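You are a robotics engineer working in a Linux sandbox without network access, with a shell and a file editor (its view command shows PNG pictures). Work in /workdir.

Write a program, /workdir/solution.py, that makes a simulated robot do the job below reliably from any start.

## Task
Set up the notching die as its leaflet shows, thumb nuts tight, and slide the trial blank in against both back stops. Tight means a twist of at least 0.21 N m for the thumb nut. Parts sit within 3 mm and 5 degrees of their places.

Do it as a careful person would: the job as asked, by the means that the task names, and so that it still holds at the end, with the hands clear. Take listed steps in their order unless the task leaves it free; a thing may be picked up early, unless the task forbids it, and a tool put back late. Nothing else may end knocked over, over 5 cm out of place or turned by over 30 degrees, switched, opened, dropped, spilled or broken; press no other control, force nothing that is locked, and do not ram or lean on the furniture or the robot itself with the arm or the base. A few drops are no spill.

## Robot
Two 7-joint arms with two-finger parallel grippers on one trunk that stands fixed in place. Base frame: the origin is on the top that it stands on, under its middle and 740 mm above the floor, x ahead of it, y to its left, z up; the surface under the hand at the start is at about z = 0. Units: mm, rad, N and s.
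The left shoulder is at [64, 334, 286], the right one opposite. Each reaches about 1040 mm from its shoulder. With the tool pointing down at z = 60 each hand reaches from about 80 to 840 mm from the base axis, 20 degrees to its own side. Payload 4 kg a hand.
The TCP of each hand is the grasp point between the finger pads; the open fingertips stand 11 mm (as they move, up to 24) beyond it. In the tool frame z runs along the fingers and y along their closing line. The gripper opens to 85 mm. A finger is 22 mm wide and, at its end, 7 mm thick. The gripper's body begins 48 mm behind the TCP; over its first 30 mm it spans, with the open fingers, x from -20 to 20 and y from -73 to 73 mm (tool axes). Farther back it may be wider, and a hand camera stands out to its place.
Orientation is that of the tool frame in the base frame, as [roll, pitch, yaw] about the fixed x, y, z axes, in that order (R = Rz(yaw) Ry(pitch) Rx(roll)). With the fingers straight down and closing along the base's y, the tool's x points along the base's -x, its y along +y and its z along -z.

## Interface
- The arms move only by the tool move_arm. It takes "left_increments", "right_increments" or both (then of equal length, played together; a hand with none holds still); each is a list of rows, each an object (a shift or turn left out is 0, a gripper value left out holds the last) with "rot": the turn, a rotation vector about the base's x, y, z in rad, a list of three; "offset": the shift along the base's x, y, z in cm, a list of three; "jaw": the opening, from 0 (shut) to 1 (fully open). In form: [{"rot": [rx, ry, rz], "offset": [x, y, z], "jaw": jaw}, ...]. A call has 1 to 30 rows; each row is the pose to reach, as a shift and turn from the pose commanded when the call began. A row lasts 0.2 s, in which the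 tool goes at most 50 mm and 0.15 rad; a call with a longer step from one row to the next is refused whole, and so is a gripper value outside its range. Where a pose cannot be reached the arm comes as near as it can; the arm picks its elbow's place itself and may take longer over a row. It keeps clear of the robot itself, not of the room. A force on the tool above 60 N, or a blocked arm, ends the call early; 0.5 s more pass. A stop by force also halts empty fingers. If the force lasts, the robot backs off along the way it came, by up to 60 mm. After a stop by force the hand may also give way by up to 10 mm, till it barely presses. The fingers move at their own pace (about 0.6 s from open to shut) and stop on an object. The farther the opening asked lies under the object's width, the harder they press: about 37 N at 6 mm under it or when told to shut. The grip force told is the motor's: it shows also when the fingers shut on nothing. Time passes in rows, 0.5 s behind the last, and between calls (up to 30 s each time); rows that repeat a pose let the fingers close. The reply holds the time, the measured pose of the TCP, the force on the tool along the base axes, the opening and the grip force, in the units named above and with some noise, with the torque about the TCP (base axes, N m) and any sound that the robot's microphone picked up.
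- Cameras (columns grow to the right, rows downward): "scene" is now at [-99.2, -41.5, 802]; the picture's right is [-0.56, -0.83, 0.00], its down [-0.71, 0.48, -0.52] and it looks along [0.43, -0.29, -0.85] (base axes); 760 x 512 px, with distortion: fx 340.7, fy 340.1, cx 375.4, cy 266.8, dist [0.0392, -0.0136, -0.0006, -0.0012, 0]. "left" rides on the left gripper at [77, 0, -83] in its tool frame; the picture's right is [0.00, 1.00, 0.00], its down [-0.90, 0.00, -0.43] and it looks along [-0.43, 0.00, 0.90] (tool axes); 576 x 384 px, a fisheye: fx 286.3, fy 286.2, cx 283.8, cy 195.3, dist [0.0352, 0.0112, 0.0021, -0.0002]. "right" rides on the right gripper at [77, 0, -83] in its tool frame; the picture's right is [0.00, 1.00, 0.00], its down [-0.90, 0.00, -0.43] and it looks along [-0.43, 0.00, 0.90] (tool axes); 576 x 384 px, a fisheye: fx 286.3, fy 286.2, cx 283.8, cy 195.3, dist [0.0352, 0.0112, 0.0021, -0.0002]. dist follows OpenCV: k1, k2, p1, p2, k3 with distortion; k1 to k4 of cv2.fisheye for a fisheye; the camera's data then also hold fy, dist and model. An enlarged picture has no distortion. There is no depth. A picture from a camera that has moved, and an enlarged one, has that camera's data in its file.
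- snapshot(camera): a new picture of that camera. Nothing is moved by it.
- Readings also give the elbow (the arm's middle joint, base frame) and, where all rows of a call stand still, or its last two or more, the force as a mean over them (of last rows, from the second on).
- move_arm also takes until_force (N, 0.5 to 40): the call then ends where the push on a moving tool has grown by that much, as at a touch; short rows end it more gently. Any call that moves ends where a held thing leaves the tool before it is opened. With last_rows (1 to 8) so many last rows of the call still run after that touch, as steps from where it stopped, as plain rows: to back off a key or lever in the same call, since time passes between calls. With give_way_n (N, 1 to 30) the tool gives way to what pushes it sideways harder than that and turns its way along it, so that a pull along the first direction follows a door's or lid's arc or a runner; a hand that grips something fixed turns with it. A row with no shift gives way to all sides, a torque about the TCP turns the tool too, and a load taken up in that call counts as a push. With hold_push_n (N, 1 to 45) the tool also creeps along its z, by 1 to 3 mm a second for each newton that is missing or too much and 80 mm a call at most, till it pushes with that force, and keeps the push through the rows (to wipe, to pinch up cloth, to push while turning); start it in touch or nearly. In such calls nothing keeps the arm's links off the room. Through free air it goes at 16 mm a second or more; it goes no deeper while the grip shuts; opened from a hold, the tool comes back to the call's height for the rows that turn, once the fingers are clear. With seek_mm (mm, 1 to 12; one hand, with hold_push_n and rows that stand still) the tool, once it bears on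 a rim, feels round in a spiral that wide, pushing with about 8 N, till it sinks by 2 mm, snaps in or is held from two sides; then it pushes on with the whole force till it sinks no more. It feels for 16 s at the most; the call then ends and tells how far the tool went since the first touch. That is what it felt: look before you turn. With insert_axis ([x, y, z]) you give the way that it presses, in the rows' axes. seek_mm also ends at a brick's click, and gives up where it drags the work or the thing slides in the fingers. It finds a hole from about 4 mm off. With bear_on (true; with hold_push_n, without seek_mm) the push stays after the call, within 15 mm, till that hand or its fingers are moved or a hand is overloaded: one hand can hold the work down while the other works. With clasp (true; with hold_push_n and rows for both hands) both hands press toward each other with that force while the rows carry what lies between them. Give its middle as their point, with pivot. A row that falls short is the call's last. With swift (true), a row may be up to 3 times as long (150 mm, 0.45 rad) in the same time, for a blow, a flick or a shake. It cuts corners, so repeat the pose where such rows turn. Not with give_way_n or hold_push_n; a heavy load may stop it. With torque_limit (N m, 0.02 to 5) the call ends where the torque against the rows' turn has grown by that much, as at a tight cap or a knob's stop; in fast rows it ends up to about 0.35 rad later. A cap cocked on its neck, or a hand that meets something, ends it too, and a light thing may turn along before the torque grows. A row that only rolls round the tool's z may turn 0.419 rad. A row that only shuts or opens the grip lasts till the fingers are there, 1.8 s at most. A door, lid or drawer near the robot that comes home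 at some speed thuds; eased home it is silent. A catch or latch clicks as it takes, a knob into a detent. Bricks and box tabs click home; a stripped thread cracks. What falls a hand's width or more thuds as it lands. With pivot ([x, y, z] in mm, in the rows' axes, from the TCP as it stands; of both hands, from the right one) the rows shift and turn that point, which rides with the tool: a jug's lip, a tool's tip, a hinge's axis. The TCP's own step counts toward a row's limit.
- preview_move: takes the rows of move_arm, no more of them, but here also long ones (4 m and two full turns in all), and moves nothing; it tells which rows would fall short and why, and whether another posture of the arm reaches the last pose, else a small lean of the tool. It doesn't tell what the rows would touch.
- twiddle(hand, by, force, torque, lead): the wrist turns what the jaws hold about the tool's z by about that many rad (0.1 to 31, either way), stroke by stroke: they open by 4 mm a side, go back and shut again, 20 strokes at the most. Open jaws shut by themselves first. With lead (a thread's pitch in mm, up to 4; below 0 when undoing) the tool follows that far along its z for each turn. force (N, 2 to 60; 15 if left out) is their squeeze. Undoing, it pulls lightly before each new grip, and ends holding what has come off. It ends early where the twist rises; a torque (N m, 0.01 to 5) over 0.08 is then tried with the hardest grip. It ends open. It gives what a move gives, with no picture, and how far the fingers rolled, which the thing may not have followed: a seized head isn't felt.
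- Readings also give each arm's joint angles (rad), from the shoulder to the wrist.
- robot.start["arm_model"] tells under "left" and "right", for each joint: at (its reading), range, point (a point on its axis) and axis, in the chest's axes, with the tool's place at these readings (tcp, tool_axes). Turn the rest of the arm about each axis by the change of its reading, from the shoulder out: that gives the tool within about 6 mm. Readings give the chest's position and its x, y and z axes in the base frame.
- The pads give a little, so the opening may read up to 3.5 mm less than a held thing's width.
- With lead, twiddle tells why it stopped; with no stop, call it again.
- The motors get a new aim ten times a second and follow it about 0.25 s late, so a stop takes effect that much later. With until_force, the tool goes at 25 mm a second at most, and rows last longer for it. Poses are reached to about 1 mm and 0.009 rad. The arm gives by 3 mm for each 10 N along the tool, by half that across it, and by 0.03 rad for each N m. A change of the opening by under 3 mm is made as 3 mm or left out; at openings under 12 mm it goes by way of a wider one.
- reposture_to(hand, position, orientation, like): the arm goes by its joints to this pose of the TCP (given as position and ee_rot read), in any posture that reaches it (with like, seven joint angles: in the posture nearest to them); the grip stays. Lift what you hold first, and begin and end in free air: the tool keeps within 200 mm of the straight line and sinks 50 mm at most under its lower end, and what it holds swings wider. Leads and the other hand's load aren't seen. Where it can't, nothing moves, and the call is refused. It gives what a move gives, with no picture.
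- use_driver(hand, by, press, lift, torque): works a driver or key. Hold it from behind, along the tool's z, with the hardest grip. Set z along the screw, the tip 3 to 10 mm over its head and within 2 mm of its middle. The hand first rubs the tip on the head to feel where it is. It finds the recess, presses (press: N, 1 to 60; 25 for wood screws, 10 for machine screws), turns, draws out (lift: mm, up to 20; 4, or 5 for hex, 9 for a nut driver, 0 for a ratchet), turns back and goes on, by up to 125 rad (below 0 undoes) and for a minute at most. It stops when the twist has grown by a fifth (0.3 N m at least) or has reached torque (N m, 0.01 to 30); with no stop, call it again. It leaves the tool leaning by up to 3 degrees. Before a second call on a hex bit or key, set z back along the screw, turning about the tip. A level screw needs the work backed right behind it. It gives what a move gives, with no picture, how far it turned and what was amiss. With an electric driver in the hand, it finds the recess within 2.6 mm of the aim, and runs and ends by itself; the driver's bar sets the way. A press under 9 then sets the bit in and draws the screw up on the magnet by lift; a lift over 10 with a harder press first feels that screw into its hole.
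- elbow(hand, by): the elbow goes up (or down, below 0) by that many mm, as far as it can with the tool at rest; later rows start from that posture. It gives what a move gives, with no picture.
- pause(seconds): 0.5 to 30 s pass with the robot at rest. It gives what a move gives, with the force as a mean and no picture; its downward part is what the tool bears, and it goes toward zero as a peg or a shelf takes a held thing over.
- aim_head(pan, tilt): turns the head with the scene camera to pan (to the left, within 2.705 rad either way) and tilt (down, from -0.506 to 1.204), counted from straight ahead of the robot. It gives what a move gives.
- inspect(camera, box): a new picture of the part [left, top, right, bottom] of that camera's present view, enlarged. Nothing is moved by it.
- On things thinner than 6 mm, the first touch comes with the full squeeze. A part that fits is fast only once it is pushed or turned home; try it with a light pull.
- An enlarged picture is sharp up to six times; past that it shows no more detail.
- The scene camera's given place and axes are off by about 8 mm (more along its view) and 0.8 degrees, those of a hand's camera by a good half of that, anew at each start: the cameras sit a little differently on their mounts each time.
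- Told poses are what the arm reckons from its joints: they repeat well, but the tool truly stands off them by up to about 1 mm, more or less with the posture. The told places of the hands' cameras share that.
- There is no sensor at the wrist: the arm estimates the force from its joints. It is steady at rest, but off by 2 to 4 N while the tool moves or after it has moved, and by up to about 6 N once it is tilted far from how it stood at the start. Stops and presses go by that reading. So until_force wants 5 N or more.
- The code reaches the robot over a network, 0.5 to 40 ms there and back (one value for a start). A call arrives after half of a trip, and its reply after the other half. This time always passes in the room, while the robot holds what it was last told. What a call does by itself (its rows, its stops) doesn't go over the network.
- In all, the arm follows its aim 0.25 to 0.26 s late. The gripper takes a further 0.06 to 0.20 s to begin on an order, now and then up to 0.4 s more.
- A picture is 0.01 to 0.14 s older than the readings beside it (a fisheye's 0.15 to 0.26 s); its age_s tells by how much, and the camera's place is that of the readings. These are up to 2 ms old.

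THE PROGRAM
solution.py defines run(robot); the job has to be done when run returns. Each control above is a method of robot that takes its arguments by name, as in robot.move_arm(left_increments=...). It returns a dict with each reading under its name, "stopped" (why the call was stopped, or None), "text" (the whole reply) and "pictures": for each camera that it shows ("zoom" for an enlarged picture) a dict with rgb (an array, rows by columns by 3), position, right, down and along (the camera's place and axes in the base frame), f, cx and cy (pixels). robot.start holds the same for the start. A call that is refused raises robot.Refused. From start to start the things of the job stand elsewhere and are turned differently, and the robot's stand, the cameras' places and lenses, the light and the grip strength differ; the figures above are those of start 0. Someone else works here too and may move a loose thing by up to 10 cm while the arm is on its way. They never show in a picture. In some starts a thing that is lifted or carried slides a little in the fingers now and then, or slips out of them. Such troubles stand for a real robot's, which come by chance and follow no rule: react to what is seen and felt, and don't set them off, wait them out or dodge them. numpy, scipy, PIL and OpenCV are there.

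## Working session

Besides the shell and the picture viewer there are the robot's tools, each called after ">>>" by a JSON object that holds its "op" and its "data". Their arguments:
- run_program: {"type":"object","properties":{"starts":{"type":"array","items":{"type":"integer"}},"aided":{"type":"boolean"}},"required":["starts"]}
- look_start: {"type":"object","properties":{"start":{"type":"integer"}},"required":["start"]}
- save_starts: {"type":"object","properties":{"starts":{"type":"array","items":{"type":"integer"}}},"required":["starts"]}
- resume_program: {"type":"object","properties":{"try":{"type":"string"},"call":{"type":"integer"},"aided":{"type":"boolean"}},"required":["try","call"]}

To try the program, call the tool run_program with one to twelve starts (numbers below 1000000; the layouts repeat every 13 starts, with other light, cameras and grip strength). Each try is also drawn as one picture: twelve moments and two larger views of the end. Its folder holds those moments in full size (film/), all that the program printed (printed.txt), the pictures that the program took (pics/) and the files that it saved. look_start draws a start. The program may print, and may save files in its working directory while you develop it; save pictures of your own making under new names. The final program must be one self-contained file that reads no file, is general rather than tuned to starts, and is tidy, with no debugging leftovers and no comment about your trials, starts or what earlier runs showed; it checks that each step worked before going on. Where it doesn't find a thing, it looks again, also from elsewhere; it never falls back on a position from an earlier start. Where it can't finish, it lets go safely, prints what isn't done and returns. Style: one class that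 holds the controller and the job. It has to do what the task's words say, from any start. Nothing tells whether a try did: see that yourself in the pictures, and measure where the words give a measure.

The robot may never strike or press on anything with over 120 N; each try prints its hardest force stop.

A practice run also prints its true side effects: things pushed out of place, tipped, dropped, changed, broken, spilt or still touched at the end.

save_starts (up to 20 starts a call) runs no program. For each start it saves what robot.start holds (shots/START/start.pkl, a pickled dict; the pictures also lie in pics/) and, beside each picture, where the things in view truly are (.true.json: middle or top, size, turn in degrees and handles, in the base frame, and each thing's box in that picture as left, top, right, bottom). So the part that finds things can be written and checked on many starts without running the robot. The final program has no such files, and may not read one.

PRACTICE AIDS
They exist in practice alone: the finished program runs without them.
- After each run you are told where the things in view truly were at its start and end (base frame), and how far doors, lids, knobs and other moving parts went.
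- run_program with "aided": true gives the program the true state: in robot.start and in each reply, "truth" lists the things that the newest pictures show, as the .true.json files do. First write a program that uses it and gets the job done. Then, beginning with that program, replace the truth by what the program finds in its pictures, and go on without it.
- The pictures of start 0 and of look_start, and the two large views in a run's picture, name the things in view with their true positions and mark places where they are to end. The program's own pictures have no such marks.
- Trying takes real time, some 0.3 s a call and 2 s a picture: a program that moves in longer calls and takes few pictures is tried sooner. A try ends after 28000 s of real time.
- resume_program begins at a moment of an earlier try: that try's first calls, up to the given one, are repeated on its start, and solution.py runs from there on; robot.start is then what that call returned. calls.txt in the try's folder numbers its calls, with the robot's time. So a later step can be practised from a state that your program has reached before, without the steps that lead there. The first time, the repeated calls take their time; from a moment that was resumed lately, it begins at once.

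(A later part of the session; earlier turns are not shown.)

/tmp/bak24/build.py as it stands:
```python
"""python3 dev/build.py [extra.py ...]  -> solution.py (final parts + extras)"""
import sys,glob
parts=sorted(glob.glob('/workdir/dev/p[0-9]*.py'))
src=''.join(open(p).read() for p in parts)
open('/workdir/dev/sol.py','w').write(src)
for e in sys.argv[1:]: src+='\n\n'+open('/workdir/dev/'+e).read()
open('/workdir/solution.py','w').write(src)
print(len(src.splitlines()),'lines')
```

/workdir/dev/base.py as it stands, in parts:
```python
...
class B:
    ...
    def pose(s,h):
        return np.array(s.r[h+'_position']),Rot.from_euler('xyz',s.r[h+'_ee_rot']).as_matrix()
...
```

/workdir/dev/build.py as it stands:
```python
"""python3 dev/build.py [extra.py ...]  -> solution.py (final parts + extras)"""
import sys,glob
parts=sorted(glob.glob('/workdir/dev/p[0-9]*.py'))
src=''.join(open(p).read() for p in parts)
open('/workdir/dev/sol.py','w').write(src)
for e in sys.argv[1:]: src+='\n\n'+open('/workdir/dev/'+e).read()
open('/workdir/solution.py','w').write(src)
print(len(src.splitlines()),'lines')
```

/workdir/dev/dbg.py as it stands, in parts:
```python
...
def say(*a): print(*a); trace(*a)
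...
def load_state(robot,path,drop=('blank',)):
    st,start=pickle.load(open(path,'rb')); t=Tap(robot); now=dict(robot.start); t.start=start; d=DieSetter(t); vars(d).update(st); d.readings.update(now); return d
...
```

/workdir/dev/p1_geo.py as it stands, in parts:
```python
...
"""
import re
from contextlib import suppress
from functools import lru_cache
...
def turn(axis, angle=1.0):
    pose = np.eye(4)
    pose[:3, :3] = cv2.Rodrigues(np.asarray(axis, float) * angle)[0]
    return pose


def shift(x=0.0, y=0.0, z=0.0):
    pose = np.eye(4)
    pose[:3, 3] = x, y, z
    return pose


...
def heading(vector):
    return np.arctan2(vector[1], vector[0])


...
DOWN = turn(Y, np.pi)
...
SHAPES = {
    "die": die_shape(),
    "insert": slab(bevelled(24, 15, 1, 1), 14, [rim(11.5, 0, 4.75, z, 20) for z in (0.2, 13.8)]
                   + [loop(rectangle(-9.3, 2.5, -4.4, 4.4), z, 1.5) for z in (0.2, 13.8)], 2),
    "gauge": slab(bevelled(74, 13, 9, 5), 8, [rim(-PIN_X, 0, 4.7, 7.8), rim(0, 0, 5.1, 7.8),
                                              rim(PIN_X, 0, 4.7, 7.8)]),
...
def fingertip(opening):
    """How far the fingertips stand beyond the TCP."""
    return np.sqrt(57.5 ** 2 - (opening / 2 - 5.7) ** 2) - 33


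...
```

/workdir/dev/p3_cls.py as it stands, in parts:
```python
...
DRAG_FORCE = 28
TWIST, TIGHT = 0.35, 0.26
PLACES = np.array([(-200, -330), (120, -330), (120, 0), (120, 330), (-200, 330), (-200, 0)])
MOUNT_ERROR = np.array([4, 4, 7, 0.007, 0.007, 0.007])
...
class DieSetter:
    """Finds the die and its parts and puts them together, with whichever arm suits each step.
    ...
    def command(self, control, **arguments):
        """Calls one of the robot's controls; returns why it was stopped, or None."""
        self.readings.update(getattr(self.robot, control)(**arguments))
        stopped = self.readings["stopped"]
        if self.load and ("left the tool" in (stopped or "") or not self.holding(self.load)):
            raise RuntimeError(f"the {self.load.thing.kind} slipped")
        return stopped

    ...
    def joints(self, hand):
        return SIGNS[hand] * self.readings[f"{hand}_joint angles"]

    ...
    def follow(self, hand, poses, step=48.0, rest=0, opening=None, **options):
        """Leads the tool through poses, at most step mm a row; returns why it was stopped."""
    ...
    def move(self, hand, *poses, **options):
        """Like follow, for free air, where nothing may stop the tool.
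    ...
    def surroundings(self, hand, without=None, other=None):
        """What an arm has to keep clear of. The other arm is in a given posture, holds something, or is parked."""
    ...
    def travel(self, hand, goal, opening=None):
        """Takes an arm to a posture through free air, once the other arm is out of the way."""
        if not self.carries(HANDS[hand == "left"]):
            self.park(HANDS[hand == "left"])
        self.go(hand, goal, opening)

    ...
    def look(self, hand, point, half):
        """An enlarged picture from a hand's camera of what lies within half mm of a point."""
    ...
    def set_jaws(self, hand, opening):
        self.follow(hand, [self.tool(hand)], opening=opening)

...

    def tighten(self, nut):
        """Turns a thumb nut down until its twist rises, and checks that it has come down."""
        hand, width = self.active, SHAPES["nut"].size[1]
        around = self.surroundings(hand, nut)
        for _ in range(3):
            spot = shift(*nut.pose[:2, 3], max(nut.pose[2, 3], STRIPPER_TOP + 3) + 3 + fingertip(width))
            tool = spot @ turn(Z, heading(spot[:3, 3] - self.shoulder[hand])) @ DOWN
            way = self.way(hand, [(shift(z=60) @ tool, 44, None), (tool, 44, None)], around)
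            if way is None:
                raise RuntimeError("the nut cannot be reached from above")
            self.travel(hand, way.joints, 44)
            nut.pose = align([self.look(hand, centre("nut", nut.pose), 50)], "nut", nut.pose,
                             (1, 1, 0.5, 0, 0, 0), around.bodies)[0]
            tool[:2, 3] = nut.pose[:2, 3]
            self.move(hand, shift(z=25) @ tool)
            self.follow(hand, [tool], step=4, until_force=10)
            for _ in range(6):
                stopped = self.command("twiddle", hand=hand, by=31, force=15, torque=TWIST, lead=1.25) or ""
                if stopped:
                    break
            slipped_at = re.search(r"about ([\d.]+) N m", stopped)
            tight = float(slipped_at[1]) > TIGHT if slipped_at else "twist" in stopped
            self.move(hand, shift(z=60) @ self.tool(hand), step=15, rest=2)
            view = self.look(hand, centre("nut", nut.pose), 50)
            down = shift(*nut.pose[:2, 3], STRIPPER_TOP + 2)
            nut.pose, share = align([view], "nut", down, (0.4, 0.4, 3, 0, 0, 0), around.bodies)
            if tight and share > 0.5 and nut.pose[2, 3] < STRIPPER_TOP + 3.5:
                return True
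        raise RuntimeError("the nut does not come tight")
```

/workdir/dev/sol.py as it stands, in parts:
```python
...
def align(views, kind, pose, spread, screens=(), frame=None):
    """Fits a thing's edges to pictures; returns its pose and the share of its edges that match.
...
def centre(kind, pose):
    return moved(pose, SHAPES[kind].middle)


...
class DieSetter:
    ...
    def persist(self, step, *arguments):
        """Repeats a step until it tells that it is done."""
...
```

>>> {"op": "resume_program", "data": {"try": "029_start236", "call": 340, "aided": true}}

```text
start 236: the program ran to its end; ended at 1044 s after 24 calls; force stops 0; side effects: none; picture: runs/034_start236/film.png
truly, at the start (base frame, mm): die insert middle [119.0, 211.0, 7.0], turned 142.0 degrees; die insert middle [167.0, 393.0, 7.0], turned 81.0 degrees; die insert middle [72.0, -125.0, 7.0], turned -156.0 degrees; die insert middle [149.0, 14.0, 7.0], turned 39.0 degrees; back stop middle [237.0, -31.0, 15.0], turned -13.0 degrees; side gauge middle [622.0, 481.0, 4.0], turned 39.0 degrees; stripper bar middle [473.0, 426.0, 5.0], turned -12.0 degrees; back stop middle [376.0, -252.0, 15.0], turned 27.0 degrees; side gauge middle [460.0, -168.0, 4.0], turned 101.0 degrees; stripper bar middle [362.0, -49.0, 5.0], turned 1.0 degrees; trial blank middle [284.0, 467.0, 40.0], turned -60.0 degrees; thumb nut middle [482.0, -53.0, 8.0], turned -48.0 degrees; thumb nut middle [190.0, -54.0, 8.0], turned 88.0 degrees; blank stand middle [297.0, 474.0, 20.0], turned -60.0 degrees; stop holder middle [291.0, -165.0, 9.0], turned -90.0 degrees; die leaflet middle [627.0, 166.0, 133.0], turned -91.0 degrees
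truly, at the end (base frame, mm): die insert middle [274.0, 75.0, 57.0], turned -90.0 degrees; die insert middle [388.0, 265.0, 57.0], turned 90.0 degrees; die insert middle [388.0, 75.0, 57.0], turned -90.0 degrees; die insert middle [273.0, 265.0, 57.0], turned 90.0 degrees; back stop middle [398.0, 210.0, 66.0], turned -103.0 degrees; side gauge middle [331.0, 277.0, 68.0], turned -90.0 degrees; stripper bar middle [331.0, 73.0, 77.0], turned -90.0 degrees; back stop middle [398.0, 130.0, 66.0], turned 147.0 degrees; side gauge middle [331.0, 63.0, 68.0], turned 90.0 degrees; stripper bar middle [331.0, 267.0, 77.0], turned 90.0 degrees; trial blank middle [284.0, 467.0, 40.0], turned -60.0 degrees; thumb nut middle [331.0, 277.0, 89.0], turned 46.0 degrees; thumb nut middle [331.0, 64.0, 97.0], turned 148.0 degrees; die leaflet middle [627.0, 166.0, 133.0], turned -91.0 degrees; clamp washer middle [301.0, 628.0, 15.0], turned -90.0 degrees; clamp nut middle [236.0, 625.0, 9.0], turned 90.0 degrees
tw 866 109.8 None ['fingers rolled: 4.608', 'strokes: 3'] [(91.0, 82.0)]
f60 t0.1 879 109.6 the twist at the wrist rose to the torque asked for ['fingers rolled: 0.209', 'strokes: 2', 'stopped: the twist at the wrist rose to the torque asked for'] [(69.0, 82.0)]
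f60 t0.15 892 109.5 the twist at the wrist rose to the torque asked for ['fingers rolled: 0.035', 'strokes: 2', 'stopped: the twist at the wrist rose to the torque asked for'] [(63.0, 82.0)]
f60 t0.21 904 109.3 the twist at the wrist rose to the torque asked for ['fingers rolled: 0.035', 'strokes: 2', 'stopped: the twist at the wrist rose to the torque asked for'] [(57.0, 82.0)]
f60 t0.28 921 110.1 None ['fingers rolled: 1.204', 'strokes: 2'] [(48.0, 82.0)]
f60 t0.35 946 110.7 None ['fingers rolled: 1.187', 'strokes: 2'] [(47.0, 82.0)]
f60 t0.35 962 111.5 None ['fingers rolled: 1.204', 'strokes: 2'] [(47.0, 82.0)]
f60 t0.45 977 111.0 None ['fingers rolled: 1.204', 'strokes: 2'] [(47.0, 82.0)]
f60 t0.6 992 111.9 None ['fingers rolled: 1.204', 'strokes: 2'] [(47.0, 82.0)]
f60 t0.8 1006 113.0 None ['fingers rolled: 1.204', 'strokes: 2'] [(47.0, 82.0)]
f60 t1.2 1021 114.2 None ['fingers rolled: 1.204', 'strokes: 2'] [(46.0, 82.0)]
f60 t1.2 1044 114.7 None ['fingers rolled: 1.204', 'strokes: 2'] [(46.0, 82.0)]
```

```bash
cd /workdir; cat > solution.py <<'E'
import numpy as np
def run(robot):
    def nut():
        r = robot.snapshot(camera="left")
        return [(t["yaw"], t["foot_top_z"][0]) for t in r["truth"] if "thumb" in t["name"] and t["centre"][1] > 200]
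    def series(tag, n=22, step=0.05):
        M = []
        for k in range(n):
            r = robot.move_arm(left_increments=[{"rot": [0, 0, -step]}] * 3)
            M.append(r["left_moment"][2])
        print(tag, "mean %.3f sd %.3f" % (np.mean(M[3:]), np.std(M[3:])), M, r["left_position"][2], r["left_opening"], r["left_grasp_force"], r["left_joint angles"][6], nut())
    def back(a): robot.move_arm(left_increments=[{"rot": [0, 0, a * k / 4]} for k in (1, 2, 3, 4, 4)])
    def jaw(j): robot.move_arm(left_increments=[{"jaw": j}] * 4)
    print(nut(), robot.start["left_position"], robot.start["left_joint angles"])
    series("open"); back(1.1); jaw(0); series("shut"); jaw(0.5); back(1.1); series("open"); back(1.1); jaw(0); series("shut"); jaw(0.5); back(1.1)
    r = robot.twiddle(hand="left", by=31, force=15, torque=0.35, lead=1.25); print(r["stopped"], r["left_position"], nut())
E
```

```text
(no output)
```

>>> {"op": "resume_program", "data": {"try": "029_start236", "call": 362, "aided": true}}

```text
start 236: the program ran to its end; ended at 1287 s after 103 calls; force stops 0; side effects: none; picture: runs/035_start236/film.png
truly, at the start (base frame, mm): die insert middle [119.0, 211.0, 7.0], turned 142.0 degrees; die insert middle [167.0, 393.0, 7.0], turned 81.0 degrees; die insert middle [72.0, -125.0, 7.0], turned -156.0 degrees; die insert middle [149.0, 14.0, 7.0], turned 39.0 degrees; back stop middle [237.0, -31.0, 15.0], turned -13.0 degrees; side gauge middle [622.0, 481.0, 4.0], turned 39.0 degrees; stripper bar middle [473.0, 426.0, 5.0], turned -12.0 degrees; back stop middle [376.0, -252.0, 15.0], turned 27.0 degrees; side gauge middle [460.0, -168.0, 4.0], turned 101.0 degrees; stripper bar middle [362.0, -49.0, 5.0], turned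 1.0 degrees; trial blank middle [284.0, 467.0, 40.0], turned -60.0 degrees; thumb nut middle [482.0, -53.0, 8.0], turned -48.0 degrees; thumb nut middle [190.0, -54.0, 8.0], turned 88.0 degrees; blank stand middle [297.0, 474.0, 20.0], turned -60.0 degrees; stop holder middle [291.0, -165.0, 9.0], turned -90.0 degrees; die leaflet middle [627.0, 166.0, 133.0], turned -91.0 degrees
truly, at the end (base frame, mm): die insert middle [274.0, 75.0, 57.0], turned -90.0 degrees; die insert middle [388.0, 265.0, 57.0], turned 90.0 degrees; die insert middle [388.0, 75.0, 57.0], turned -90.0 degrees; die insert middle [273.0, 265.0, 57.0], turned 90.0 degrees; back stop middle [398.0, 210.0, 66.0], turned -103.0 degrees; side gauge middle [331.0, 277.0, 68.0], turned -90.0 degrees; stripper bar middle [331.0, 73.0, 77.0], turned -90.0 degrees; back stop middle [398.0, 130.0, 66.0], turned 147.0 degrees; side gauge middle [331.0, 63.0, 68.0], turned 90.0 degrees; stripper bar middle [331.0, 267.0, 77.0], turned 90.0 degrees; trial blank middle [284.0, 467.0, 40.0], turned -60.0 degrees; thumb nut middle [331.0, 277.0, 89.0], turned 38.0 degrees; thumb nut middle [331.0, 64.0, 97.0], turned 148.0 degrees; blank stand middle [297.0, 474.0, 20.0], turned -60.0 degrees; die leaflet middle [627.0, 166.0, 133.0], turned -91.0 degrees; clamp washer middle [301.0, 628.0, 15.0], turned -90.0 degrees
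[(41.0, 82.0)] [330.3, 277.2, 112.8] [0.967, 0.379, 0.997, 2.353, -0.543, 0.648, -2.498]
open mean 0.223 sd 0.061 [0.28, 0.25, 0.2, 0.26, 0.22, 0.23, 0.09, 0.14, 0.1, 0.17, 0.22, 0.31, 0.29, 0.31, 0.25, 0.23, 0.2, 0.24, 0.24, 0.29, 0.23, 0.22] 112.0 44.8 0.0 -1.623 [(41.0, 82.0)]
shut mean 0.363 sd 0.120 [0.31, 0.29, 0.34, 0.41, 0.31, 0.24, 0.26, 0.35, 0.49, 0.61, 0.58, 0.35, 0.38, 0.2, 0.17, 0.31, 0.27, 0.24, 0.38, 0.49, 0.45, 0.41] 113.0 27.6 22.9 -1.527 [(40.0, 82.0)]
open mean 0.235 sd 0.075 [0.21, 0.21, 0.27, 0.24, 0.2, 0.16, 0.11, 0.11, 0.17, 0.19, 0.22, 0.28, 0.22, 0.22, 0.25, 0.27, 0.34, 0.35, 0.35, 0.34, 0.29, 0.15] 112.4 42.7 0.1 -1.51 [(39.0, 82.0)]
shut mean 0.329 sd 0.119 [0.29, 0.21, 0.19, 0.39, 0.24, 0.2, 0.23, 0.3, 0.41, 0.6, 0.3, 0.45, 0.4, 0.33, 0.33, 0.31, 0.17, 0.16, 0.14, 0.4, 0.51, 0.39] 112.8 27.6 22.6 -1.491 [(38.0, 82.0)]
the twist at the wrist rose to the torque asked for [329.8, 276.9, 111.5] [(38.0, 82.0)]
```

```bash
cd /workdir; cat > dev/nip.py <<'E'
import numpy as np
def run(robot):
    h = HAND; S = {"r": robot.start}
    def nut():
        r = robot.snapshot(camera=h); p = S["r"][h + "_position"]
        return [t["yaw"] for t in r["truth"] if "thumb" in t["name"] and abs(t["centre"][1] - p[1]) < 50]
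    def mv(rows, **k): S["r"] = robot.move_arm(**{h + "_increments": rows}, **k); return S["r"]
    def jaw(j): mv([{"jaw": j}] * 4)
    def roll(a, n): return mv([{"rot": [0, 0, a * k / n]} for k in range(1, n + 1)] + [{"rot": [0, 0, a]}])
    def height(z): mv([{"offset": [0, 0, (z - S["r"][h + "_position"][2]) / 10]}] * 3)
    def tw(**k): S["r"] = robot.twiddle(hand=h, **k); print("twiddle", k, S["r"]["stopped"], S["r"][h + "_position"][2], nut())
    def stroke(tag, z, a, n, steps=1):
        height(z); jaw(0); M = []
        for _ in range(steps): r = roll(-a / steps, n); M.append(r[h + "_moment"][2])
        y = nut(); jaw(0.5); roll(a, 5)
        print(tag, "z", z, "->", r[h + "_position"][2], "F", r[h + "_grasp_force"], "q7", r[h + "_joint angles"][6], "nut", y, nut(), "Mmax", max(M), r["stopped"] or "")
    PLAN(locals())
E
cat > /tmp/mk.sh <<'E'
#!/bin/bash
cd /workdir; (cat dev/nip.py; echo "HAND='$1'"; echo "def PLAN(L):"; echo "    globals().update(L)"; sed 's/^/    /') > solution.py
E
chmod +x /tmp/mk.sh; /tmp/mk.sh left <<'E'
tw(by=4.6, force=15, torque=0.35, lead=1.25); roll(1.6, 5)
for k in range(4): stroke("cont", 109, 1.6, 16)
for k in range(3): stroke("step", 109, 1.6, 2, 16)
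for k in range(3): stroke("cont", 113, 1.6, 16)
for k in range(3): stroke("step", 113, 1.6, 2, 16)
for k in range(3): stroke("cont", 116, 1.6, 16)
for k in range(3): stroke("fast", 113, 1.6, 4)
E
```

```text
(no output)
```

>>> {"op": "resume_program", "data": {"try": "029_start236", "call": 340, "aided": true}}

```text
start 236: the program ran to its end; ended at 1157 s after 226 calls; force stops 0; side effects: none; picture: runs/036_start236/film.png
truly, at the start (base frame, mm): die insert middle [119.0, 211.0, 7.0], turned 142.0 degrees; die insert middle [167.0, 393.0, 7.0], turned 81.0 degrees; die insert middle [72.0, -125.0, 7.0], turned -156.0 degrees; die insert middle [149.0, 14.0, 7.0], turned 39.0 degrees; back stop middle [237.0, -31.0, 15.0], turned -13.0 degrees; side gauge middle [622.0, 481.0, 4.0], turned 39.0 degrees; stripper bar middle [473.0, 426.0, 5.0], turned -12.0 degrees; back stop middle [376.0, -252.0, 15.0], turned 27.0 degrees; side gauge middle [460.0, -168.0, 4.0], turned 101.0 degrees; stripper bar middle [362.0, -49.0, 5.0], turned 1.0 degrees; trial blank middle [284.0, 467.0, 40.0], turned -60.0 degrees; thumb nut middle [482.0, -53.0, 8.0], turned -48.0 degrees; thumb nut middle [190.0, -54.0, 8.0], turned 88.0 degrees; blank stand middle [297.0, 474.0, 20.0], turned -60.0 degrees; stop holder middle [291.0, -165.0, 9.0], turned -90.0 degrees; die leaflet middle [627.0, 166.0, 133.0], turned -91.0 degrees
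truly, at the end (base frame, mm): die insert middle [274.0, 75.0, 57.0], turned -90.0 degrees; die insert middle [388.0, 265.0, 57.0], turned 90.0 degrees; die insert middle [388.0, 75.0, 57.0], turned -90.0 degrees; die insert middle [273.0, 265.0, 57.0], turned 90.0 degrees; back stop middle [398.0, 210.0, 66.0], turned -103.0 degrees; side gauge middle [331.0, 277.0, 68.0], turned -90.0 degrees; stripper bar middle [331.0, 73.0, 77.0], turned -90.0 degrees; back stop middle [398.0, 130.0, 66.0], turned 147.0 degrees; side gauge middle [331.0, 63.0, 68.0], turned 90.0 degrees; stripper bar middle [331.0, 267.0, 77.0], turned 90.0 degrees; trial blank middle [284.0, 467.0, 40.0], turned -60.0 degrees; thumb nut middle [331.0, 277.0, 89.0], turned 37.0 degrees; thumb nut middle [331.0, 64.0, 97.0], turned 148.0 degrees; blank stand middle [297.0, 474.0, 20.0], turned -60.0 degrees; die leaflet middle [627.0, 166.0, 133.0], turned -91.0 degrees; folded work shirt middle [250.0, -602.0, 29.0], turned -89.0 degrees
twiddle {'by': 4.6, 'force': 15, 'torque': 0.35, 'lead': 1.25} None 109.8 [91.0]
cont z 109 -> 109.4 F 22.8 q7 2.398 nut [48.0] [48.0] Mmax 0.42 
cont z 109 -> 108.4 F 22.7 q7 2.848 nut [48.0] [48.0] Mmax 0.1 
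cont z 109 -> 108.3 F 22.7 q7 2.845 nut [47.0] [47.0] Mmax 0.26 
cont z 109 -> 108.6 F 22.6 q7 2.869 nut [47.0] [47.0] Mmax 0.23 
step z 109 -> 108.5 F 22.8 q7 2.866 nut [45.0] [45.0] Mmax 0.47 
step z 109 -> 108.6 F 23.0 q7 2.831 nut [44.0] [44.0] Mmax 0.42 
step z 109 -> 109.0 F 22.5 q7 2.843 nut [42.0] [42.0] Mmax 0.51 
cont z 113 -> 112.4 F 23.0 q7 2.857 nut [42.0] [42.0] Mmax 0.23 
cont z 113 -> 112.7 F 23.2 q7 2.902 nut [42.0] [42.0] Mmax 0.38 
cont z 113 -> 112.4 F 23.0 q7 2.883 nut [41.0] [41.0] Mmax 0.34 
step z 113 -> 113.2 F 22.3 q7 2.878 nut [40.0] [40.0] Mmax 0.42 
step z 113 -> 112.0 F 22.6 q7 2.894 nut [39.0] [39.0] Mmax 0.56 
step z 113 -> 113.0 F 22.7 q7 2.885 nut [39.0] [39.0] Mmax 0.45 
cont z 116 -> 115.7 F 22.8 q7 2.875 nut [38.0] [38.0] Mmax 0.36 
cont z 116 -> 114.8 F 22.5 q7 2.904 nut [38.0] [38.0] Mmax 0.35 
cont z 116 -> 115.3 F 22.8 q7 2.882 nut [37.0] [37.0] Mmax 0.48 
fast z 113 -> 113.3 F 22.5 q7 2.463 nut [37.0] [37.0] Mmax 0.27 
fast z 113 -> 113.4 F 22.8 q7 2.44 nut [37.0] [37.0] Mmax 0.37 
fast z 113 -> 113.7 F 22.9 q7 2.424 nut [37.0] [37.0] Mmax 0.28
```

```bash
cd /workdir; /tmp/mk.sh left <<'E'
tw(by=4.6, force=15, torque=0.35, lead=1.25); roll(1.6, 5); height(109.5)
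def sweep(n, d):
    out = []
    for k in range(n): out.append(mv([{"rot": [0, 0, d]}] * 5)[h + "_moment"][2])
    return np.array(out)
D, W, Y = [], [], []
for rep in range(4):
    roll(0.2, 2); roll(-0.2, 2); D.append(sweep(18, -0.04)); roll(0.72, 5)
    roll(0.2, 2); roll(-0.2, 2); y0 = nut(); jaw(0); W.append(sweep(18, -0.04)); y1 = nut(); roll(0.72, 8); jaw(0.5); print(y0, y1, nut())
print("dry", np.mean(D, 0).round(2).tolist(), np.std(D, 0).mean().round(3))
for w in W: print("net", (w - np.mean(D, 0)).round(2).tolist())
print("mean", (np.mean(W, 0) - np.mean(D, 0)).round(2).tolist())
E
grep -n "twiddle" runs/029_start233/trace.txt runs/029_start237/trace.txt | cut -c1-90
```

```text
runs/029_start233/trace.txt:558:#355 t=887.8 twiddle l n=0 p=[331.2, 276.3, 112.8] F=[1.3,
runs/029_start233/trace.txt:559:#356 t=950.4 twiddle l n=0 p=[330.8, 276.5, 110.6] F=[0.5,
runs/029_start233/trace.txt:560:#357 t=1000.9 twiddle l n=0 p=[331.1, 276.6, 110.9] F=[0.2
runs/029_start233/trace.txt:574:#367 t=1089.0 twiddle l n=0 p=[331.7, 63.6, 111.2] F=[0.6,
runs/029_start233/trace.txt:575:#368 t=1149.7 twiddle l n=0 p=[331.5, 63.8, 108.2] F=[-1.0
runs/029_start233/trace.txt:576:#369 t=1198.0 twiddle l n=0 p=[331.4, 63.4, 106.6] F=[-0.1
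runs/029_start237/trace.txt:518:#334 t=767.1 twiddle r n=0 p=[281.5, -473.0, 111.5] F=[-0.
runs/029_start237/trace.txt:519:#335 t=828.8 twiddle r n=0 p=[280.9, -473.3, 107.8] F=[-0.
runs/029_start237/trace.txt:520:#336 t=867.7 twiddle r n=0 p=[281.6, -473.5, 106.3] F=[-0.
runs/029_start237/trace.txt:533:#345 t=954.3 twiddle r n=0 p=[281.5, -685.7, 111.6] F=[-0.
runs/029_start237/trace.txt:534:#346 t=1015.0 twiddle r n=0 p=[281.6, -686.2, 108.0] F=[0.
runs/029_start237/trace.txt:535:#347 t=1078.6 twiddle r n=0 p=[281.5, -685.8, 106.6] F=[-0
```

>>> {"op": "resume_program", "data": {"try": "029_start236", "call": 340, "aided": true}}

```text
start 236: the program ran to its end; ended at 1134 s after 192 calls; force stops 0; side effects: none; picture: runs/037_start236/film.png
truly, at the start (base frame, mm): die insert middle [119.0, 211.0, 7.0], turned 142.0 degrees; die insert middle [167.0, 393.0, 7.0], turned 81.0 degrees; die insert middle [72.0, -125.0, 7.0], turned -156.0 degrees; die insert middle [149.0, 14.0, 7.0], turned 39.0 degrees; back stop middle [237.0, -31.0, 15.0], turned -13.0 degrees; side gauge middle [622.0, 481.0, 4.0], turned 39.0 degrees; stripper bar middle [473.0, 426.0, 5.0], turned -12.0 degrees; back stop middle [376.0, -252.0, 15.0], turned 27.0 degrees; side gauge middle [460.0, -168.0, 4.0], turned 101.0 degrees; stripper bar middle [362.0, -49.0, 5.0], turned 1.0 degrees; trial blank middle [284.0, 467.0, 40.0], turned -60.0 degrees; thumb nut middle [482.0, -53.0, 8.0], turned -48.0 degrees; thumb nut middle [190.0, -54.0, 8.0], turned 88.0 degrees; blank stand middle [297.0, 474.0, 20.0], turned -60.0 degrees; stop holder middle [291.0, -165.0, 9.0], turned -90.0 degrees; die leaflet middle [627.0, 166.0, 133.0], turned -91.0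 degrees
truly, at the end (base frame, mm): die insert middle [274.0, 75.0, 57.0], turned -90.0 degrees; die insert middle [388.0, 265.0, 57.0], turned 90.0 degrees; die insert middle [388.0, 75.0, 57.0], turned -90.0 degrees; die insert middle [273.0, 265.0, 57.0], turned 90.0 degrees; back stop middle [398.0, 210.0, 66.0], turned -103.0 degrees; side gauge middle [331.0, 277.0, 68.0], turned -90.0 degrees; stripper bar middle [331.0, 73.0, 77.0], turned -90.0 degrees; back stop middle [398.0, 130.0, 66.0], turned 147.0 degrees; side gauge middle [331.0, 63.0, 68.0], turned 90.0 degrees; stripper bar middle [331.0, 267.0, 77.0], turned 90.0 degrees; trial blank middle [284.0, 467.0, 40.0], turned -60.0 degrees; thumb nut middle [331.0, 277.0, 90.0], turned 92.0 degrees; thumb nut middle [331.0, 64.0, 97.0], turned 148.0 degrees; blank stand middle [297.0, 474.0, 20.0], turned -60.0 degrees; die leaflet middle [627.0, 166.0, 133.0], turned -91.0 degrees; folded work shirt middle [250.0, -602.0, 29.0], turned -89.0 degrees
twiddle {'by': 4.6, 'force': 15, 'torque': 0.35, 'lead': 1.25} None 109.8 [91.0]
[91.0] [53.0] [92.0]
[92.0] [54.0] [92.0]
[92.0] [54.0] [93.0]
[93.0] [53.0] [92.0]
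dry [0.16, 0.18, 0.19, 0.17, 0.14, 0.14, 0.16, 0.16, 0.18, 0.16, 0.16, 0.14, 0.16, 0.17, 0.16, 0.18, 0.19, 0.16] 0.042
net [-0.07, -0.09, -0.08, -0.02, 0.07, 0.1, 0.08, 0.11, 0.09, 0.1, 0.02, 0.05, 0.06, 0.07, 0.02, 0.07, 0.05, 0.18]
net [-0.05, -0.03, -0.04, 0.03, 0.08, 0.07, 0.04, 0.08, 0.03, 0.06, 0.13, 0.12, 0.05, 0.02, 0.05, 0.0, 0.15, 0.18]
net [-0.07, -0.13, -0.12, -0.08, -0.01, 0.05, 0.01, 0.01, 0.02, 0.02, -0.02, -0.0, 0.05, 0.05, 0.07, 0.14, -0.0, 0.18]
net [0.08, 0.11, 0.1, 0.1, 0.02, 0.06, 0.04, 0.0, -0.02, 0.01, 0.06, 0.13, 0.16, 0.11, 0.12, 0.13, 0.31, 0.21]
mean [-0.03, -0.04, -0.04, 0.0, 0.04, 0.07, 0.04, 0.05, 0.03, 0.05, 0.05, 0.07, 0.08, 0.06, 0.06, 0.09, 0.12, 0.19]
```

```bash
cd /workdir; /tmp/mk.sh right <<'E'
print(nut(), S["r"][h + "_joint angles"], S["r"][h + "_position"])
q = S["r"][h + "_joint angles"][6]
roll(1.2, 5); print(S["r"][h + "_joint angles"][6])
for k in range(4): stroke("step", 109.5, 1.2, 2, 12)
for k in range(4): stroke("cont", 109.5, 1.2, 24)
for k in range(3): stroke("fast", 109.5, 1.2, 4)
for k in range(2): tw(by=3, force=60, torque=2)
for k in range(3): stroke("step", 109.5, 1.2, 2, 12)
E
```

```text
(no output)
```

>>> {"op": "resume_program", "data": {"try": "029_start237", "call": 336, "aided": true}}

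```text
start 237: the program ran to its end; ended at 1113 s after 181 calls; force stops 0; side effects: none; picture: runs/038_start237/film.png
truly, at the start (base frame, mm): die insert middle [121.0, -219.0, 7.0], turned -142.0 degrees; die insert middle [152.0, -376.0, 7.0], turned -33.0 degrees; die insert middle [116.0, -483.0, 7.0], turned 138.0 degrees; die insert middle [64.0, -762.0, 7.0], turned 167.0 degrees; back stop middle [283.0, -820.0, 15.0], turned -77.0 degrees; side gauge middle [538.0, -235.0, 4.0], turned 155.0 degrees; stripper bar middle [407.0, -340.0, 5.0], turned 162.0 degrees; back stop middle [284.0, -873.0, 15.0], turned -78.0 degrees; side gauge middle [432.0, -746.0, 4.0], turned -168.0 degrees; stripper bar middle [353.0, -843.0, 5.0], turned -1.0 degrees; trial blank middle [276.0, -300.0, 40.0], turned -75.0 degrees; thumb nut middle [189.0, -742.0, 8.0], turned 58.0 degrees; thumb nut middle [135.0, -824.0, 8.0], turned 120.0 degrees; clamping leaflet middle [547.0, 170.0, 133.0], turned -90.0 degrees; hairpin strap middle [389.0, -95.0, 6.0], turned -90.0 degrees; hairpin strap middle [321.0, -95.0, 6.0], turned -90.0 degrees
truly, at the end (base frame, mm): die insert middle [338.0, -675.0, 57.0], turned -91.0 degrees; die insert middle [224.0, -675.0, 57.0], turned -90.0 degrees; die insert middle [225.0, -485.0, 57.0], turned 90.0 degrees; die insert middle [339.0, -485.0, 57.0], turned 90.0 degrees; back stop middle [348.0, -540.0, 66.0], turned 163.0 degrees; side gauge middle [282.0, -687.0, 68.0], turned 90.0 degrees; stripper bar middle [282.0, -676.0, 77.0], turned -90.0 degrees; back stop middle [348.0, -619.0, 66.0], turned -168.0 degrees; side gauge middle [282.0, -474.0, 68.0], turned -90.0 degrees; stripper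 bar middle [282.0, -483.0, 77.0], turned 90.0 degrees; trial blank middle [276.0, -300.0, 40.0], turned -75.0 degrees; thumb nut middle [281.0, -473.0, 89.0], turned 109.0 degrees; thumb nut middle [281.0, -686.0, 97.0], turned -120.0 degrees; blank stand middle [290.0, -296.0, 20.0], turned -75.0 degrees; die leaflet middle [575.0, -541.0, 133.0], turned -91.0 degrees; clamp washer middle [251.0, -122.0, 15.0], turned -90.0 degrees
[119.0] [0.38, 0.552, 1.344, 2.395, -0.806, 0.794, -1.915] [281.6, -473.5, 106.3]
-1.025
step z 109.5 -> 109.9 F 23.5 q7 -1.92 nut [118.0] [118.0] Mmax 0.28 
step z 109.5 -> 109.0 F 23.1 q7 -1.93 nut [117.0] [117.0] Mmax 0.45 
step z 109.5 -> 110.0 F 22.9 q7 -1.923 nut [115.0] [115.0] Mmax 0.43 
step z 109.5 -> 110.3 F 22.5 q7 -1.929 nut [115.0] [115.0] Mmax 0.41 
cont z 109.5 -> 110.1 F 23.2 q7 -1.937 nut [114.0] [114.0] Mmax 0.01 
cont z 109.5 -> 109.9 F 23.0 q7 -1.934 nut [114.0] [114.0] Mmax 0.06 
cont z 109.5 -> 110.2 F 23.1 q7 -1.927 nut [113.0] [113.0] Mmax -0.05 
cont z 109.5 -> 109.1 F 23.0 q7 -1.937 nut [113.0] [113.0] Mmax 0.01 
fast z 109.5 -> 109.9 F 22.8 q7 -1.908 nut [113.0] [113.0] Mmax 0.05 
fast z 109.5 -> 110.0 F 23.0 q7 -1.883 nut [113.0] [113.0] Mmax 0.12 
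fast z 109.5 -> 109.9 F 23.1 q7 -1.864 nut [113.0] [113.0] Mmax 0.0 
twiddle {'by': 3, 'force': 60, 'torque': 2} None 110.8 [112.0]
twiddle {'by': 3, 'force': 60, 'torque': 2} None 111.9 [112.0]
step z 109.5 -> 110.2 F 23.1 q7 -3.058 nut [111.0] [111.0] Mmax 0.43 
step z 109.5 -> 109.6 F 22.7 q7 -3.06 nut [110.0] [110.0] Mmax 0.41 
step z 109.5 -> 110.6 F 22.6 q7 -3.053 nut [109.0] [109.0] Mmax 0.34
```

```bash
cd /workdir; mkdir -p dev/bak28; cp dev/p[0-9]*.py dev/bak28/; cat dev/ed.py; python3 - <<'E'
p='/workdir/dev/p3_cls.py'; s=open(p).read()
i=s.index('    def tighten(self, nut):')
s=s[:i]+'''    def nip(self, hand, place):
        """Turns a nut on with the hardest grip, which slips once it is tight; returns the twist that it withstood.

        What the arm reads on the same strokes with open fingers comes from its own joints, and is taken off.
        """
        roll, moments = self.joints(hand)[6], {0: [], NUT_OPENING: []}
        start = self.tool(hand) @ turn(Z, roll.clip(-2.4, 1.2) - roll)
        start[:3, 3] = place
        for opening in 2 * (0, 0, NUT_OPENING):
            self.set_jaws(hand, NUT_OPENING)
            self.move(hand, start, step=5, rest=1)
            self.set_jaws(hand, opening)
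            for _ in range(STROKE):
                self.follow(hand, [self.tool(hand) @ turn(Z, 0.1)], rest=2)
                moments[opening].append(self.readings[f"{hand}_moment"][2])
        loaded, idle = (np.reshape(values, (-1, STROKE)).mean(0) for values in moments.values())
        return (loaded - idle).max()

    def tighten(self, nut):
        """Turns a thumb nut down and nips it up; checks its twist and that it has come down."""
        hand, rise = self.active, 3 + fingertip(SHAPES["nut"].size[1])
        around, spot = self.surroundings(hand, nut), shift(*nut.pose[:2, 3], max(nut.pose[2, 3], STRIPPER_TOP + 3))
        tool = shift(z=rise) @ spot @ turn(Z, heading(spot[:3, 3] - self.shoulder[hand])) @ DOWN
        way = self.way(hand, [(pose, NUT_OPENING, None) for pose in (shift(z=60) @ tool, tool)], around)
        if way is None:
            raise RuntimeError("the nut cannot be reached from above")
        self.travel(hand, way.joints, NUT_OPENING)
        view = self.look(hand, centre("nut", nut.pose), 50)
        tool[:2, 3] = align([view], "nut", nut.pose, (1, 1, 0.5, 0, 0, 0), around.bodies)[0][:2, 3]
        self.move(hand, shift(z=25) @ tool)
        self.follow(hand, [tool], step=4, until_force=10)
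        for _ in range(5):
            height = self.tool(hand)[2, 3]
            stopped = self.command("twiddle", hand=hand, by=31, force=15, torque=TWIST, lead=PITCH)
            if stopped or self.tool(hand)[2, 3] > height + 1:
                break
        twist = self.nip(hand, (*tool[:2, 3], STRIPPER_TOP + rise))
        self.move(hand, shift(z=60) @ self.tool(hand), step=15, rest=2)
        view, down = self.look(hand, centre("nut", nut.pose), 50), shift(*tool[:2, 3], STRIPPER_TOP + 2)
        nut.pose, share = align([view], "nut", down, (0.4, 0.4, 3, 0, 0, 0), around.bodies)
        if twist < TIGHT or share < 0.5 or nut.pose[2, 3] > STRIPPER_TOP + 3.5:
            raise RuntimeError("the nut is not tight")
        print(f"A nut is down and withstood {twist:.2f} N m.")
        return True
'''
s=s.replace('TWIST, TIGHT = 0.35, 0.26\n','TWIST, TIGHT = 0.35, 0.24\nPITCH, NUT_OPENING, STROKE = 1.25, 44, 12\n')
open(p,'w').write(s)
p='/workdir/dev/p1_geo.py'; s=open(p).read(); s=s.replace('import re\n',''); open(p,'w').write(s)
E
grep -n "\bre\." dev/p[0-9]*.py; cat > dev/x10.py <<'E'
_nip=DieSetter.nip
def nip(self,hand,place):
    M=[]; f=self.follow
    def g(*a,**k):
        r=f(*a,**k)
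        if k.get('rest')==2: M.append(self.readings[hand+'_moment'][2])
        return r
    def yaw():
        r=self.robot.snapshot(camera=hand); return [(t['yaw'],t['foot_top_z'][0]) for t in r['truth'] if 'thumb' in t['name'] and abs(t['centre'][1]-place[1])<50]
    y0=yaw(); self.follow=g; t=_nip(self,hand,place); del self.follow
    M=np.reshape(M,(6,-1)); say('nip',y0,yaw(),round(t,2),(M[[0,1,3,4]].mean(0)-M[[2,5]].mean(0)).round(2).tolist())
    return t
DieSetter.nip=nip
def run(robot):
    d=load_state(robot,STATE)
    try:
        for nut in [t for t in d.things if t.kind=='nut' and not t.loose]:
            if FRESH or nut is not [t for t in d.things if t.kind=='nut' and not t.loose][0]: nut.pose[2,3]=89.5
            d.active=HAND
            d.persist(d.tighten,nut)
    except Exception: say(traceback.format_exc())
E
cat dev/rs.sh; grep -n -m1 -A2 ">> tighten" runs/029_start236/trace.txt | cut -c1-80
```

```text
class F:
    def __init__(s,p): s.p='/workdir/dev/'+p; s.s=open(s.p).read()
    def rep(s,old,new):
        assert s.s.count(old)==1,(s.s.count(old),old)
        s.s=s.s.replace(old,new); return s
    def between(s,a,b,new):
        i=s.s.index(a); j=s.s.index(b,i) if b else len(s.s)
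        s.s=s.s[:i]+new+s.s[j:]; return s
    def save(s): open(s.p,'w').write(s.s)
#!/bin/bash
# rs.sh RUN STATE [extra.py]: build a solution that goes on from a saved state
cat > /workdir/dev/x7.py <<F
def run(robot):
    d=load_state(robot,'/workdir/runs/$1/state_$2.pkl')
    try:
        kinds=list(STEPS)
        for kind in kinds[kinds.index('$2'):] if '$2' in kinds else []:
            seats=[d.die@s for s in STEPS[kind]]
            while seats: d.persist(d.fit_one,kind,seats)
            if kind=='$4': break
        else: d.persist(d.insert_blank); say('DONE')
    except Exception: say(traceback.format_exc())
    finish()
F
python3 /workdir/dev/build.py dbg.py x7.py $3; grep "STATE state_$2" /workdir/runs/$1/trace.txt | head -1
520:>> tighten nut [331.0, 277.3, 88.7] yaw 120.0 tilt 0.1
521-#333 t=700.2 reposture_to l n=0 p=[326.5, 278.4, 160.4] F=[-0.6, -1.8, -0.1]
522-#334 t=704.8 reposture_to l n=0 p=[330.2, 276.6, 176.3] F=[0.3, -2.8, 1.7] o
```

```bash
cd /workdir; python3 - <<'E'
s=open('dev/x10.py').read()
i=s.index('def run(robot)')
s=s[:i]+'''def run(robot):
    d=load_state(robot,'/workdir/runs/029_start236/state_blank.pkl'); d.active='left'
    try:
        d.move('left',shift(z=70)@d.tool('left'),step=15)
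        nuts=[t for t in d.things if t.kind=='nut' and not t.loose]
        nuts.sort(key=lambda t:-t.pose[1,3]); nuts[1].pose[2,3]=89.5
        d.persist(d.tighten,nuts[0])
        real=d.robot._r.twiddle; n=[0]
        class R:
            def __getattr__(s,k): return getattr(robot,k)
            def twiddle(s,**k):
                n[0]+=1
                if n[0]==1:
                    r=dict(robot.pause(seconds=1)); r['stopped']='early'; return r
                return robot.twiddle(**k)
        d.robot._r=R()
        d.persist(d.tighten,nuts[1])
    except Exception: say(traceback.format_exc())
'''
open('dev/x10.py','w').write(s)
E
python3 dev/build.py dbg.py x10.py
```

```text
2563 lines
```

>>> {"op": "resume_program", "data": {"try": "029_start236", "call": 340, "aided": true}}

```text
start 236: the program ran to its end; ended at 1980 s after 516 calls; force stops 0; side effects: none; picture: runs/039_start236/film.png
truly, at the start (base frame, mm): die insert middle [119.0, 211.0, 7.0], turned 142.0 degrees; die insert middle [167.0, 393.0, 7.0], turned 81.0 degrees; die insert middle [72.0, -125.0, 7.0], turned -156.0 degrees; die insert middle [149.0, 14.0, 7.0], turned 39.0 degrees; back stop middle [237.0, -31.0, 15.0], turned -13.0 degrees; side gauge middle [622.0, 481.0, 4.0], turned 39.0 degrees; stripper bar middle [473.0, 426.0, 5.0], turned -12.0 degrees; back stop middle [376.0, -252.0, 15.0], turned 27.0 degrees; side gauge middle [460.0, -168.0, 4.0], turned 101.0 degrees; stripper bar middle [362.0, -49.0, 5.0], turned 1.0 degrees; trial blank middle [284.0, 467.0, 40.0], turned -60.0 degrees; thumb nut middle [482.0, -53.0, 8.0], turned -48.0 degrees; thumb nut middle [190.0, -54.0, 8.0], turned 88.0 degrees; blank stand middle [297.0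, 474.0, 20.0], turned -60.0 degrees; stop holder middle [291.0, -165.0, 9.0], turned -90.0 degrees; die leaflet middle [627.0, 166.0, 133.0], turned -91.0 degrees
truly, at the end (base frame, mm): die insert middle [274.0, 75.0, 57.0], turned -90.0 degrees; die insert middle [388.0, 265.0, 57.0], turned 90.0 degrees; die insert middle [388.0, 75.0, 57.0], turned -90.0 degrees; die insert middle [273.0, 265.0, 57.0], turned 90.0 degrees; back stop middle [398.0, 210.0, 66.0], turned -103.0 degrees; side gauge middle [331.0, 277.0, 68.0], turned -90.0 degrees; stripper bar middle [331.0, 73.0, 77.0], turned -90.0 degrees; back stop middle [398.0, 130.0, 66.0], turned 147.0 degrees; side gauge middle [331.0, 63.0, 68.0], turned 90.0 degrees; stripper bar middle [331.0, 267.0, 77.0], turned 90.0 degrees; trial blank middle [284.0, 467.0, 40.0], turned -60.0 degrees; thumb nut middle [331.0, 277.0, 89.0], turned 33.0 degrees; thumb nut middle [331.0, 64.0, 89.0], turned 118.0 degrees; stop holder middle [291.0, -165.0, 9.0], turned -90.0 degrees; die leaflet middle [627.0, 166.0, 133.0], turned -91.0 degrees; folded work shirt middle [250.0, -602.0, 29.0], turned -89.0 degrees
nip [(45.0, 82.0)] [(42.0, 82.0)] 0.24 [-0.03, 0.24, 0.14, 0.11, 0.07, 0.02, 0.18, 0.2, 0.09, 0.08, -0.05, 0.12]
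Trying again, since the nut is not tight.
nip [(38.0, 82.0)] [(36.0, 82.0)] 0.22 [-0.02, 0.22, 0.12, 0.07, 0.08, 0.0, 0.03, 0.2, 0.14, 0.06, 0.09, 0.01]
Trying again, since the nut is not tight.
nip [(35.0, 82.0)] [(33.0, 82.0)] 0.32 [0.25, 0.18, 0.1, -0.0, 0.14, 0.2, 0.19, 0.04, -0.03, -0.14, 0.32, 0.21]
A nut is down and withstood 0.32 N m.
nip [(148.0, 89.0)] [(-127.0, 89.0)] 0.17 [0.02, 0.01, 0.04, -0.01, 0.03, 0.07, 0.03, 0.06, 0.17, 0.13, 0.08, 0.07]
Trying again, since the nut is not tight.
nip [(122.0, 82.0)] [(118.0, 82.0)] 0.26 [0.26, 0.12, 0.17, 0.01, -0.08, 0.11, 0.16, 0.08, 0.09, 0.01, 0.11, 0.2]
A nut is down and withstood 0.26 N m.
```

```bash
cd /workdir; /tmp/mk.sh left <<'E'
height(109.5)
for mm in (26, 24, 21, 15, 8, 0):
    jaw(0.5); r = mv([{"jaw": mm / 85}] * 4); a = r[h + "_grasp_force"]; r = robot.pause(seconds=3); print("asked", mm, a, r[h + "_grasp_force"], r[h + "_opening"])
jaw(0.5)
for mm in (26, 22, 18, 14, 0, 0):
    r = mv([{"jaw": mm / 85}] * 4); print("stepwise", mm, r[h + "_grasp_force"], r[h + "_opening"])
print([l for l in r["text"].splitlines() if "left" in l and ("grasp" in l or "moment" in l or "force" in l)])
jaw(0.5); height(150); jaw(0); print("nothing", S["r"][h + "_grasp_force"])
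E
```

```text
(no output)
```

>>> {"op": "resume_program", "data": {"try": "029_start236", "call": 340}}

```text
start 236: the program ran to its end; ended at 892 s after 29 calls; force stops 0; side effects: none; picture: runs/040_start236/film.png
truly, at the start (base frame, mm): die insert middle [119.0, 211.0, 7.0], turned 142.0 degrees; die insert middle [167.0, 393.0, 7.0], turned 81.0 degrees; die insert middle [72.0, -125.0, 7.0], turned -156.0 degrees; die insert middle [149.0, 14.0, 7.0], turned 39.0 degrees; back stop middle [237.0, -31.0, 15.0], turned -13.0 degrees; side gauge middle [622.0, 481.0, 4.0], turned 39.0 degrees; stripper bar middle [473.0, 426.0, 5.0], turned -12.0 degrees; back stop middle [376.0, -252.0, 15.0], turned 27.0 degrees; side gauge middle [460.0, -168.0, 4.0], turned 101.0 degrees; stripper bar middle [362.0, -49.0, 5.0], turned 1.0 degrees; trial blank middle [284.0, 467.0, 40.0], turned -60.0 degrees; thumb nut middle [482.0, -53.0, 8.0], turned -48.0 degrees; thumb nut middle [190.0, -54.0, 8.0], turned 88.0 degrees; blank stand middle [297.0, 474.0, 20.0], turned -60.0 degrees; stop holder middle [291.0, -165.0, 9.0], turned -90.0 degrees; die leaflet middle [627.0, 166.0, 133.0], turned -91.0 degrees
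truly, at the end (base frame, mm): die insert middle [274.0, 75.0, 57.0], turned -90.0 degrees; die insert middle [388.0, 265.0, 57.0], turned 90.0 degrees; die insert middle [388.0, 75.0, 57.0], turned -90.0 degrees; die insert middle [273.0, 265.0, 57.0], turned 90.0 degrees; back stop middle [398.0, 210.0, 66.0], turned -103.0 degrees; side gauge middle [331.0, 277.0, 68.0], turned -90.0 degrees; stripper bar middle [331.0, 73.0, 77.0], turned -90.0 degrees; back stop middle [398.0, 130.0, 66.0], turned 147.0 degrees; side gauge middle [331.0, 63.0, 68.0], turned 90.0 degrees; stripper bar middle [331.0, 267.0, 77.0], turned 90.0 degrees; trial blank middle [284.0, 467.0, 40.0], turned -60.0 degrees; thumb nut middle [331.0, 277.0, 90.0], turned -5.0 degrees; thumb nut middle [331.0, 64.0, 97.0], turned 148.0 degrees; die leaflet middle [627.0, 166.0, 133.0], turned -91.0 degrees; clamp washer middle [301.0, 628.0, 15.0], turned -90.0 degrees; folded work shirt middle [250.0, -602.0, 29.0], turned -89.0 degrees
asked 26 17.8 17.6 27.3
asked 24 17.9 17.7 27.3
asked 21 22.6 22.4 27.3
asked 15 22.9 22.3 27.3
asked 8 22.9 22.4 27.3
asked 0 22.8 22.9 27.3
stepwise 26 17.4 27.3
stepwise 22 17.4 27.3
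stepwise 18 22.7 27.3
stepwise 14 22.9 27.3
stepwise 0 22.3 27.3
stepwise 0 22.2 27.3
['left_contact_force: [1.6, -1.3, 1.0]', 'left_mean force: [1.6, -1.58, 1.05]', 'left_moment: [0.25, 0.28, 0.32]', 'left_grasp_force: 22.2']
nothing 17.8
```

```bash
cd /workdir; /tmp/mk.sh left <<'E'
tw(by=6.5, force=15, torque=0.35, lead=1.25); roll(1.6, 5); height(109.5)
def sweep(n, d):
    out = []
    for k in range(n):
        r = mv([{"rot": [0, 0, d]}] * 3); m = [r[h + "_moment"][2]] + [robot.pause(seconds=0.5)[h + "_moment"][2] for _ in range(2)]
        out.append((np.mean(m), r[h + "_opening"], np.std(m, ddof=1)))
    return np.array(out)
R = []
for j in (0.5, 0, 0.5, 0):
    roll(0.2, 2); roll(-0.2, 2); jaw(j); R.append(sweep(24, -0.035)); jaw(0.5); roll(0.84, 5); print(nut())
dry = (R[0][:, 0] + R[2][:, 0]) / 2
for k in (0, 2): print("dry", (100 * R[k][:, 0]).round().astype(int).tolist(), R[k][:, 2].mean().round(3))
for k in (1, 3): print("net", (100 * (R[k][:, 0] - dry)).round().astype(int).tolist()); print("open", (10 * (R[k][:, 1] - 27)).round().astype(int).tolist())
E
```

```text
(no output)
```

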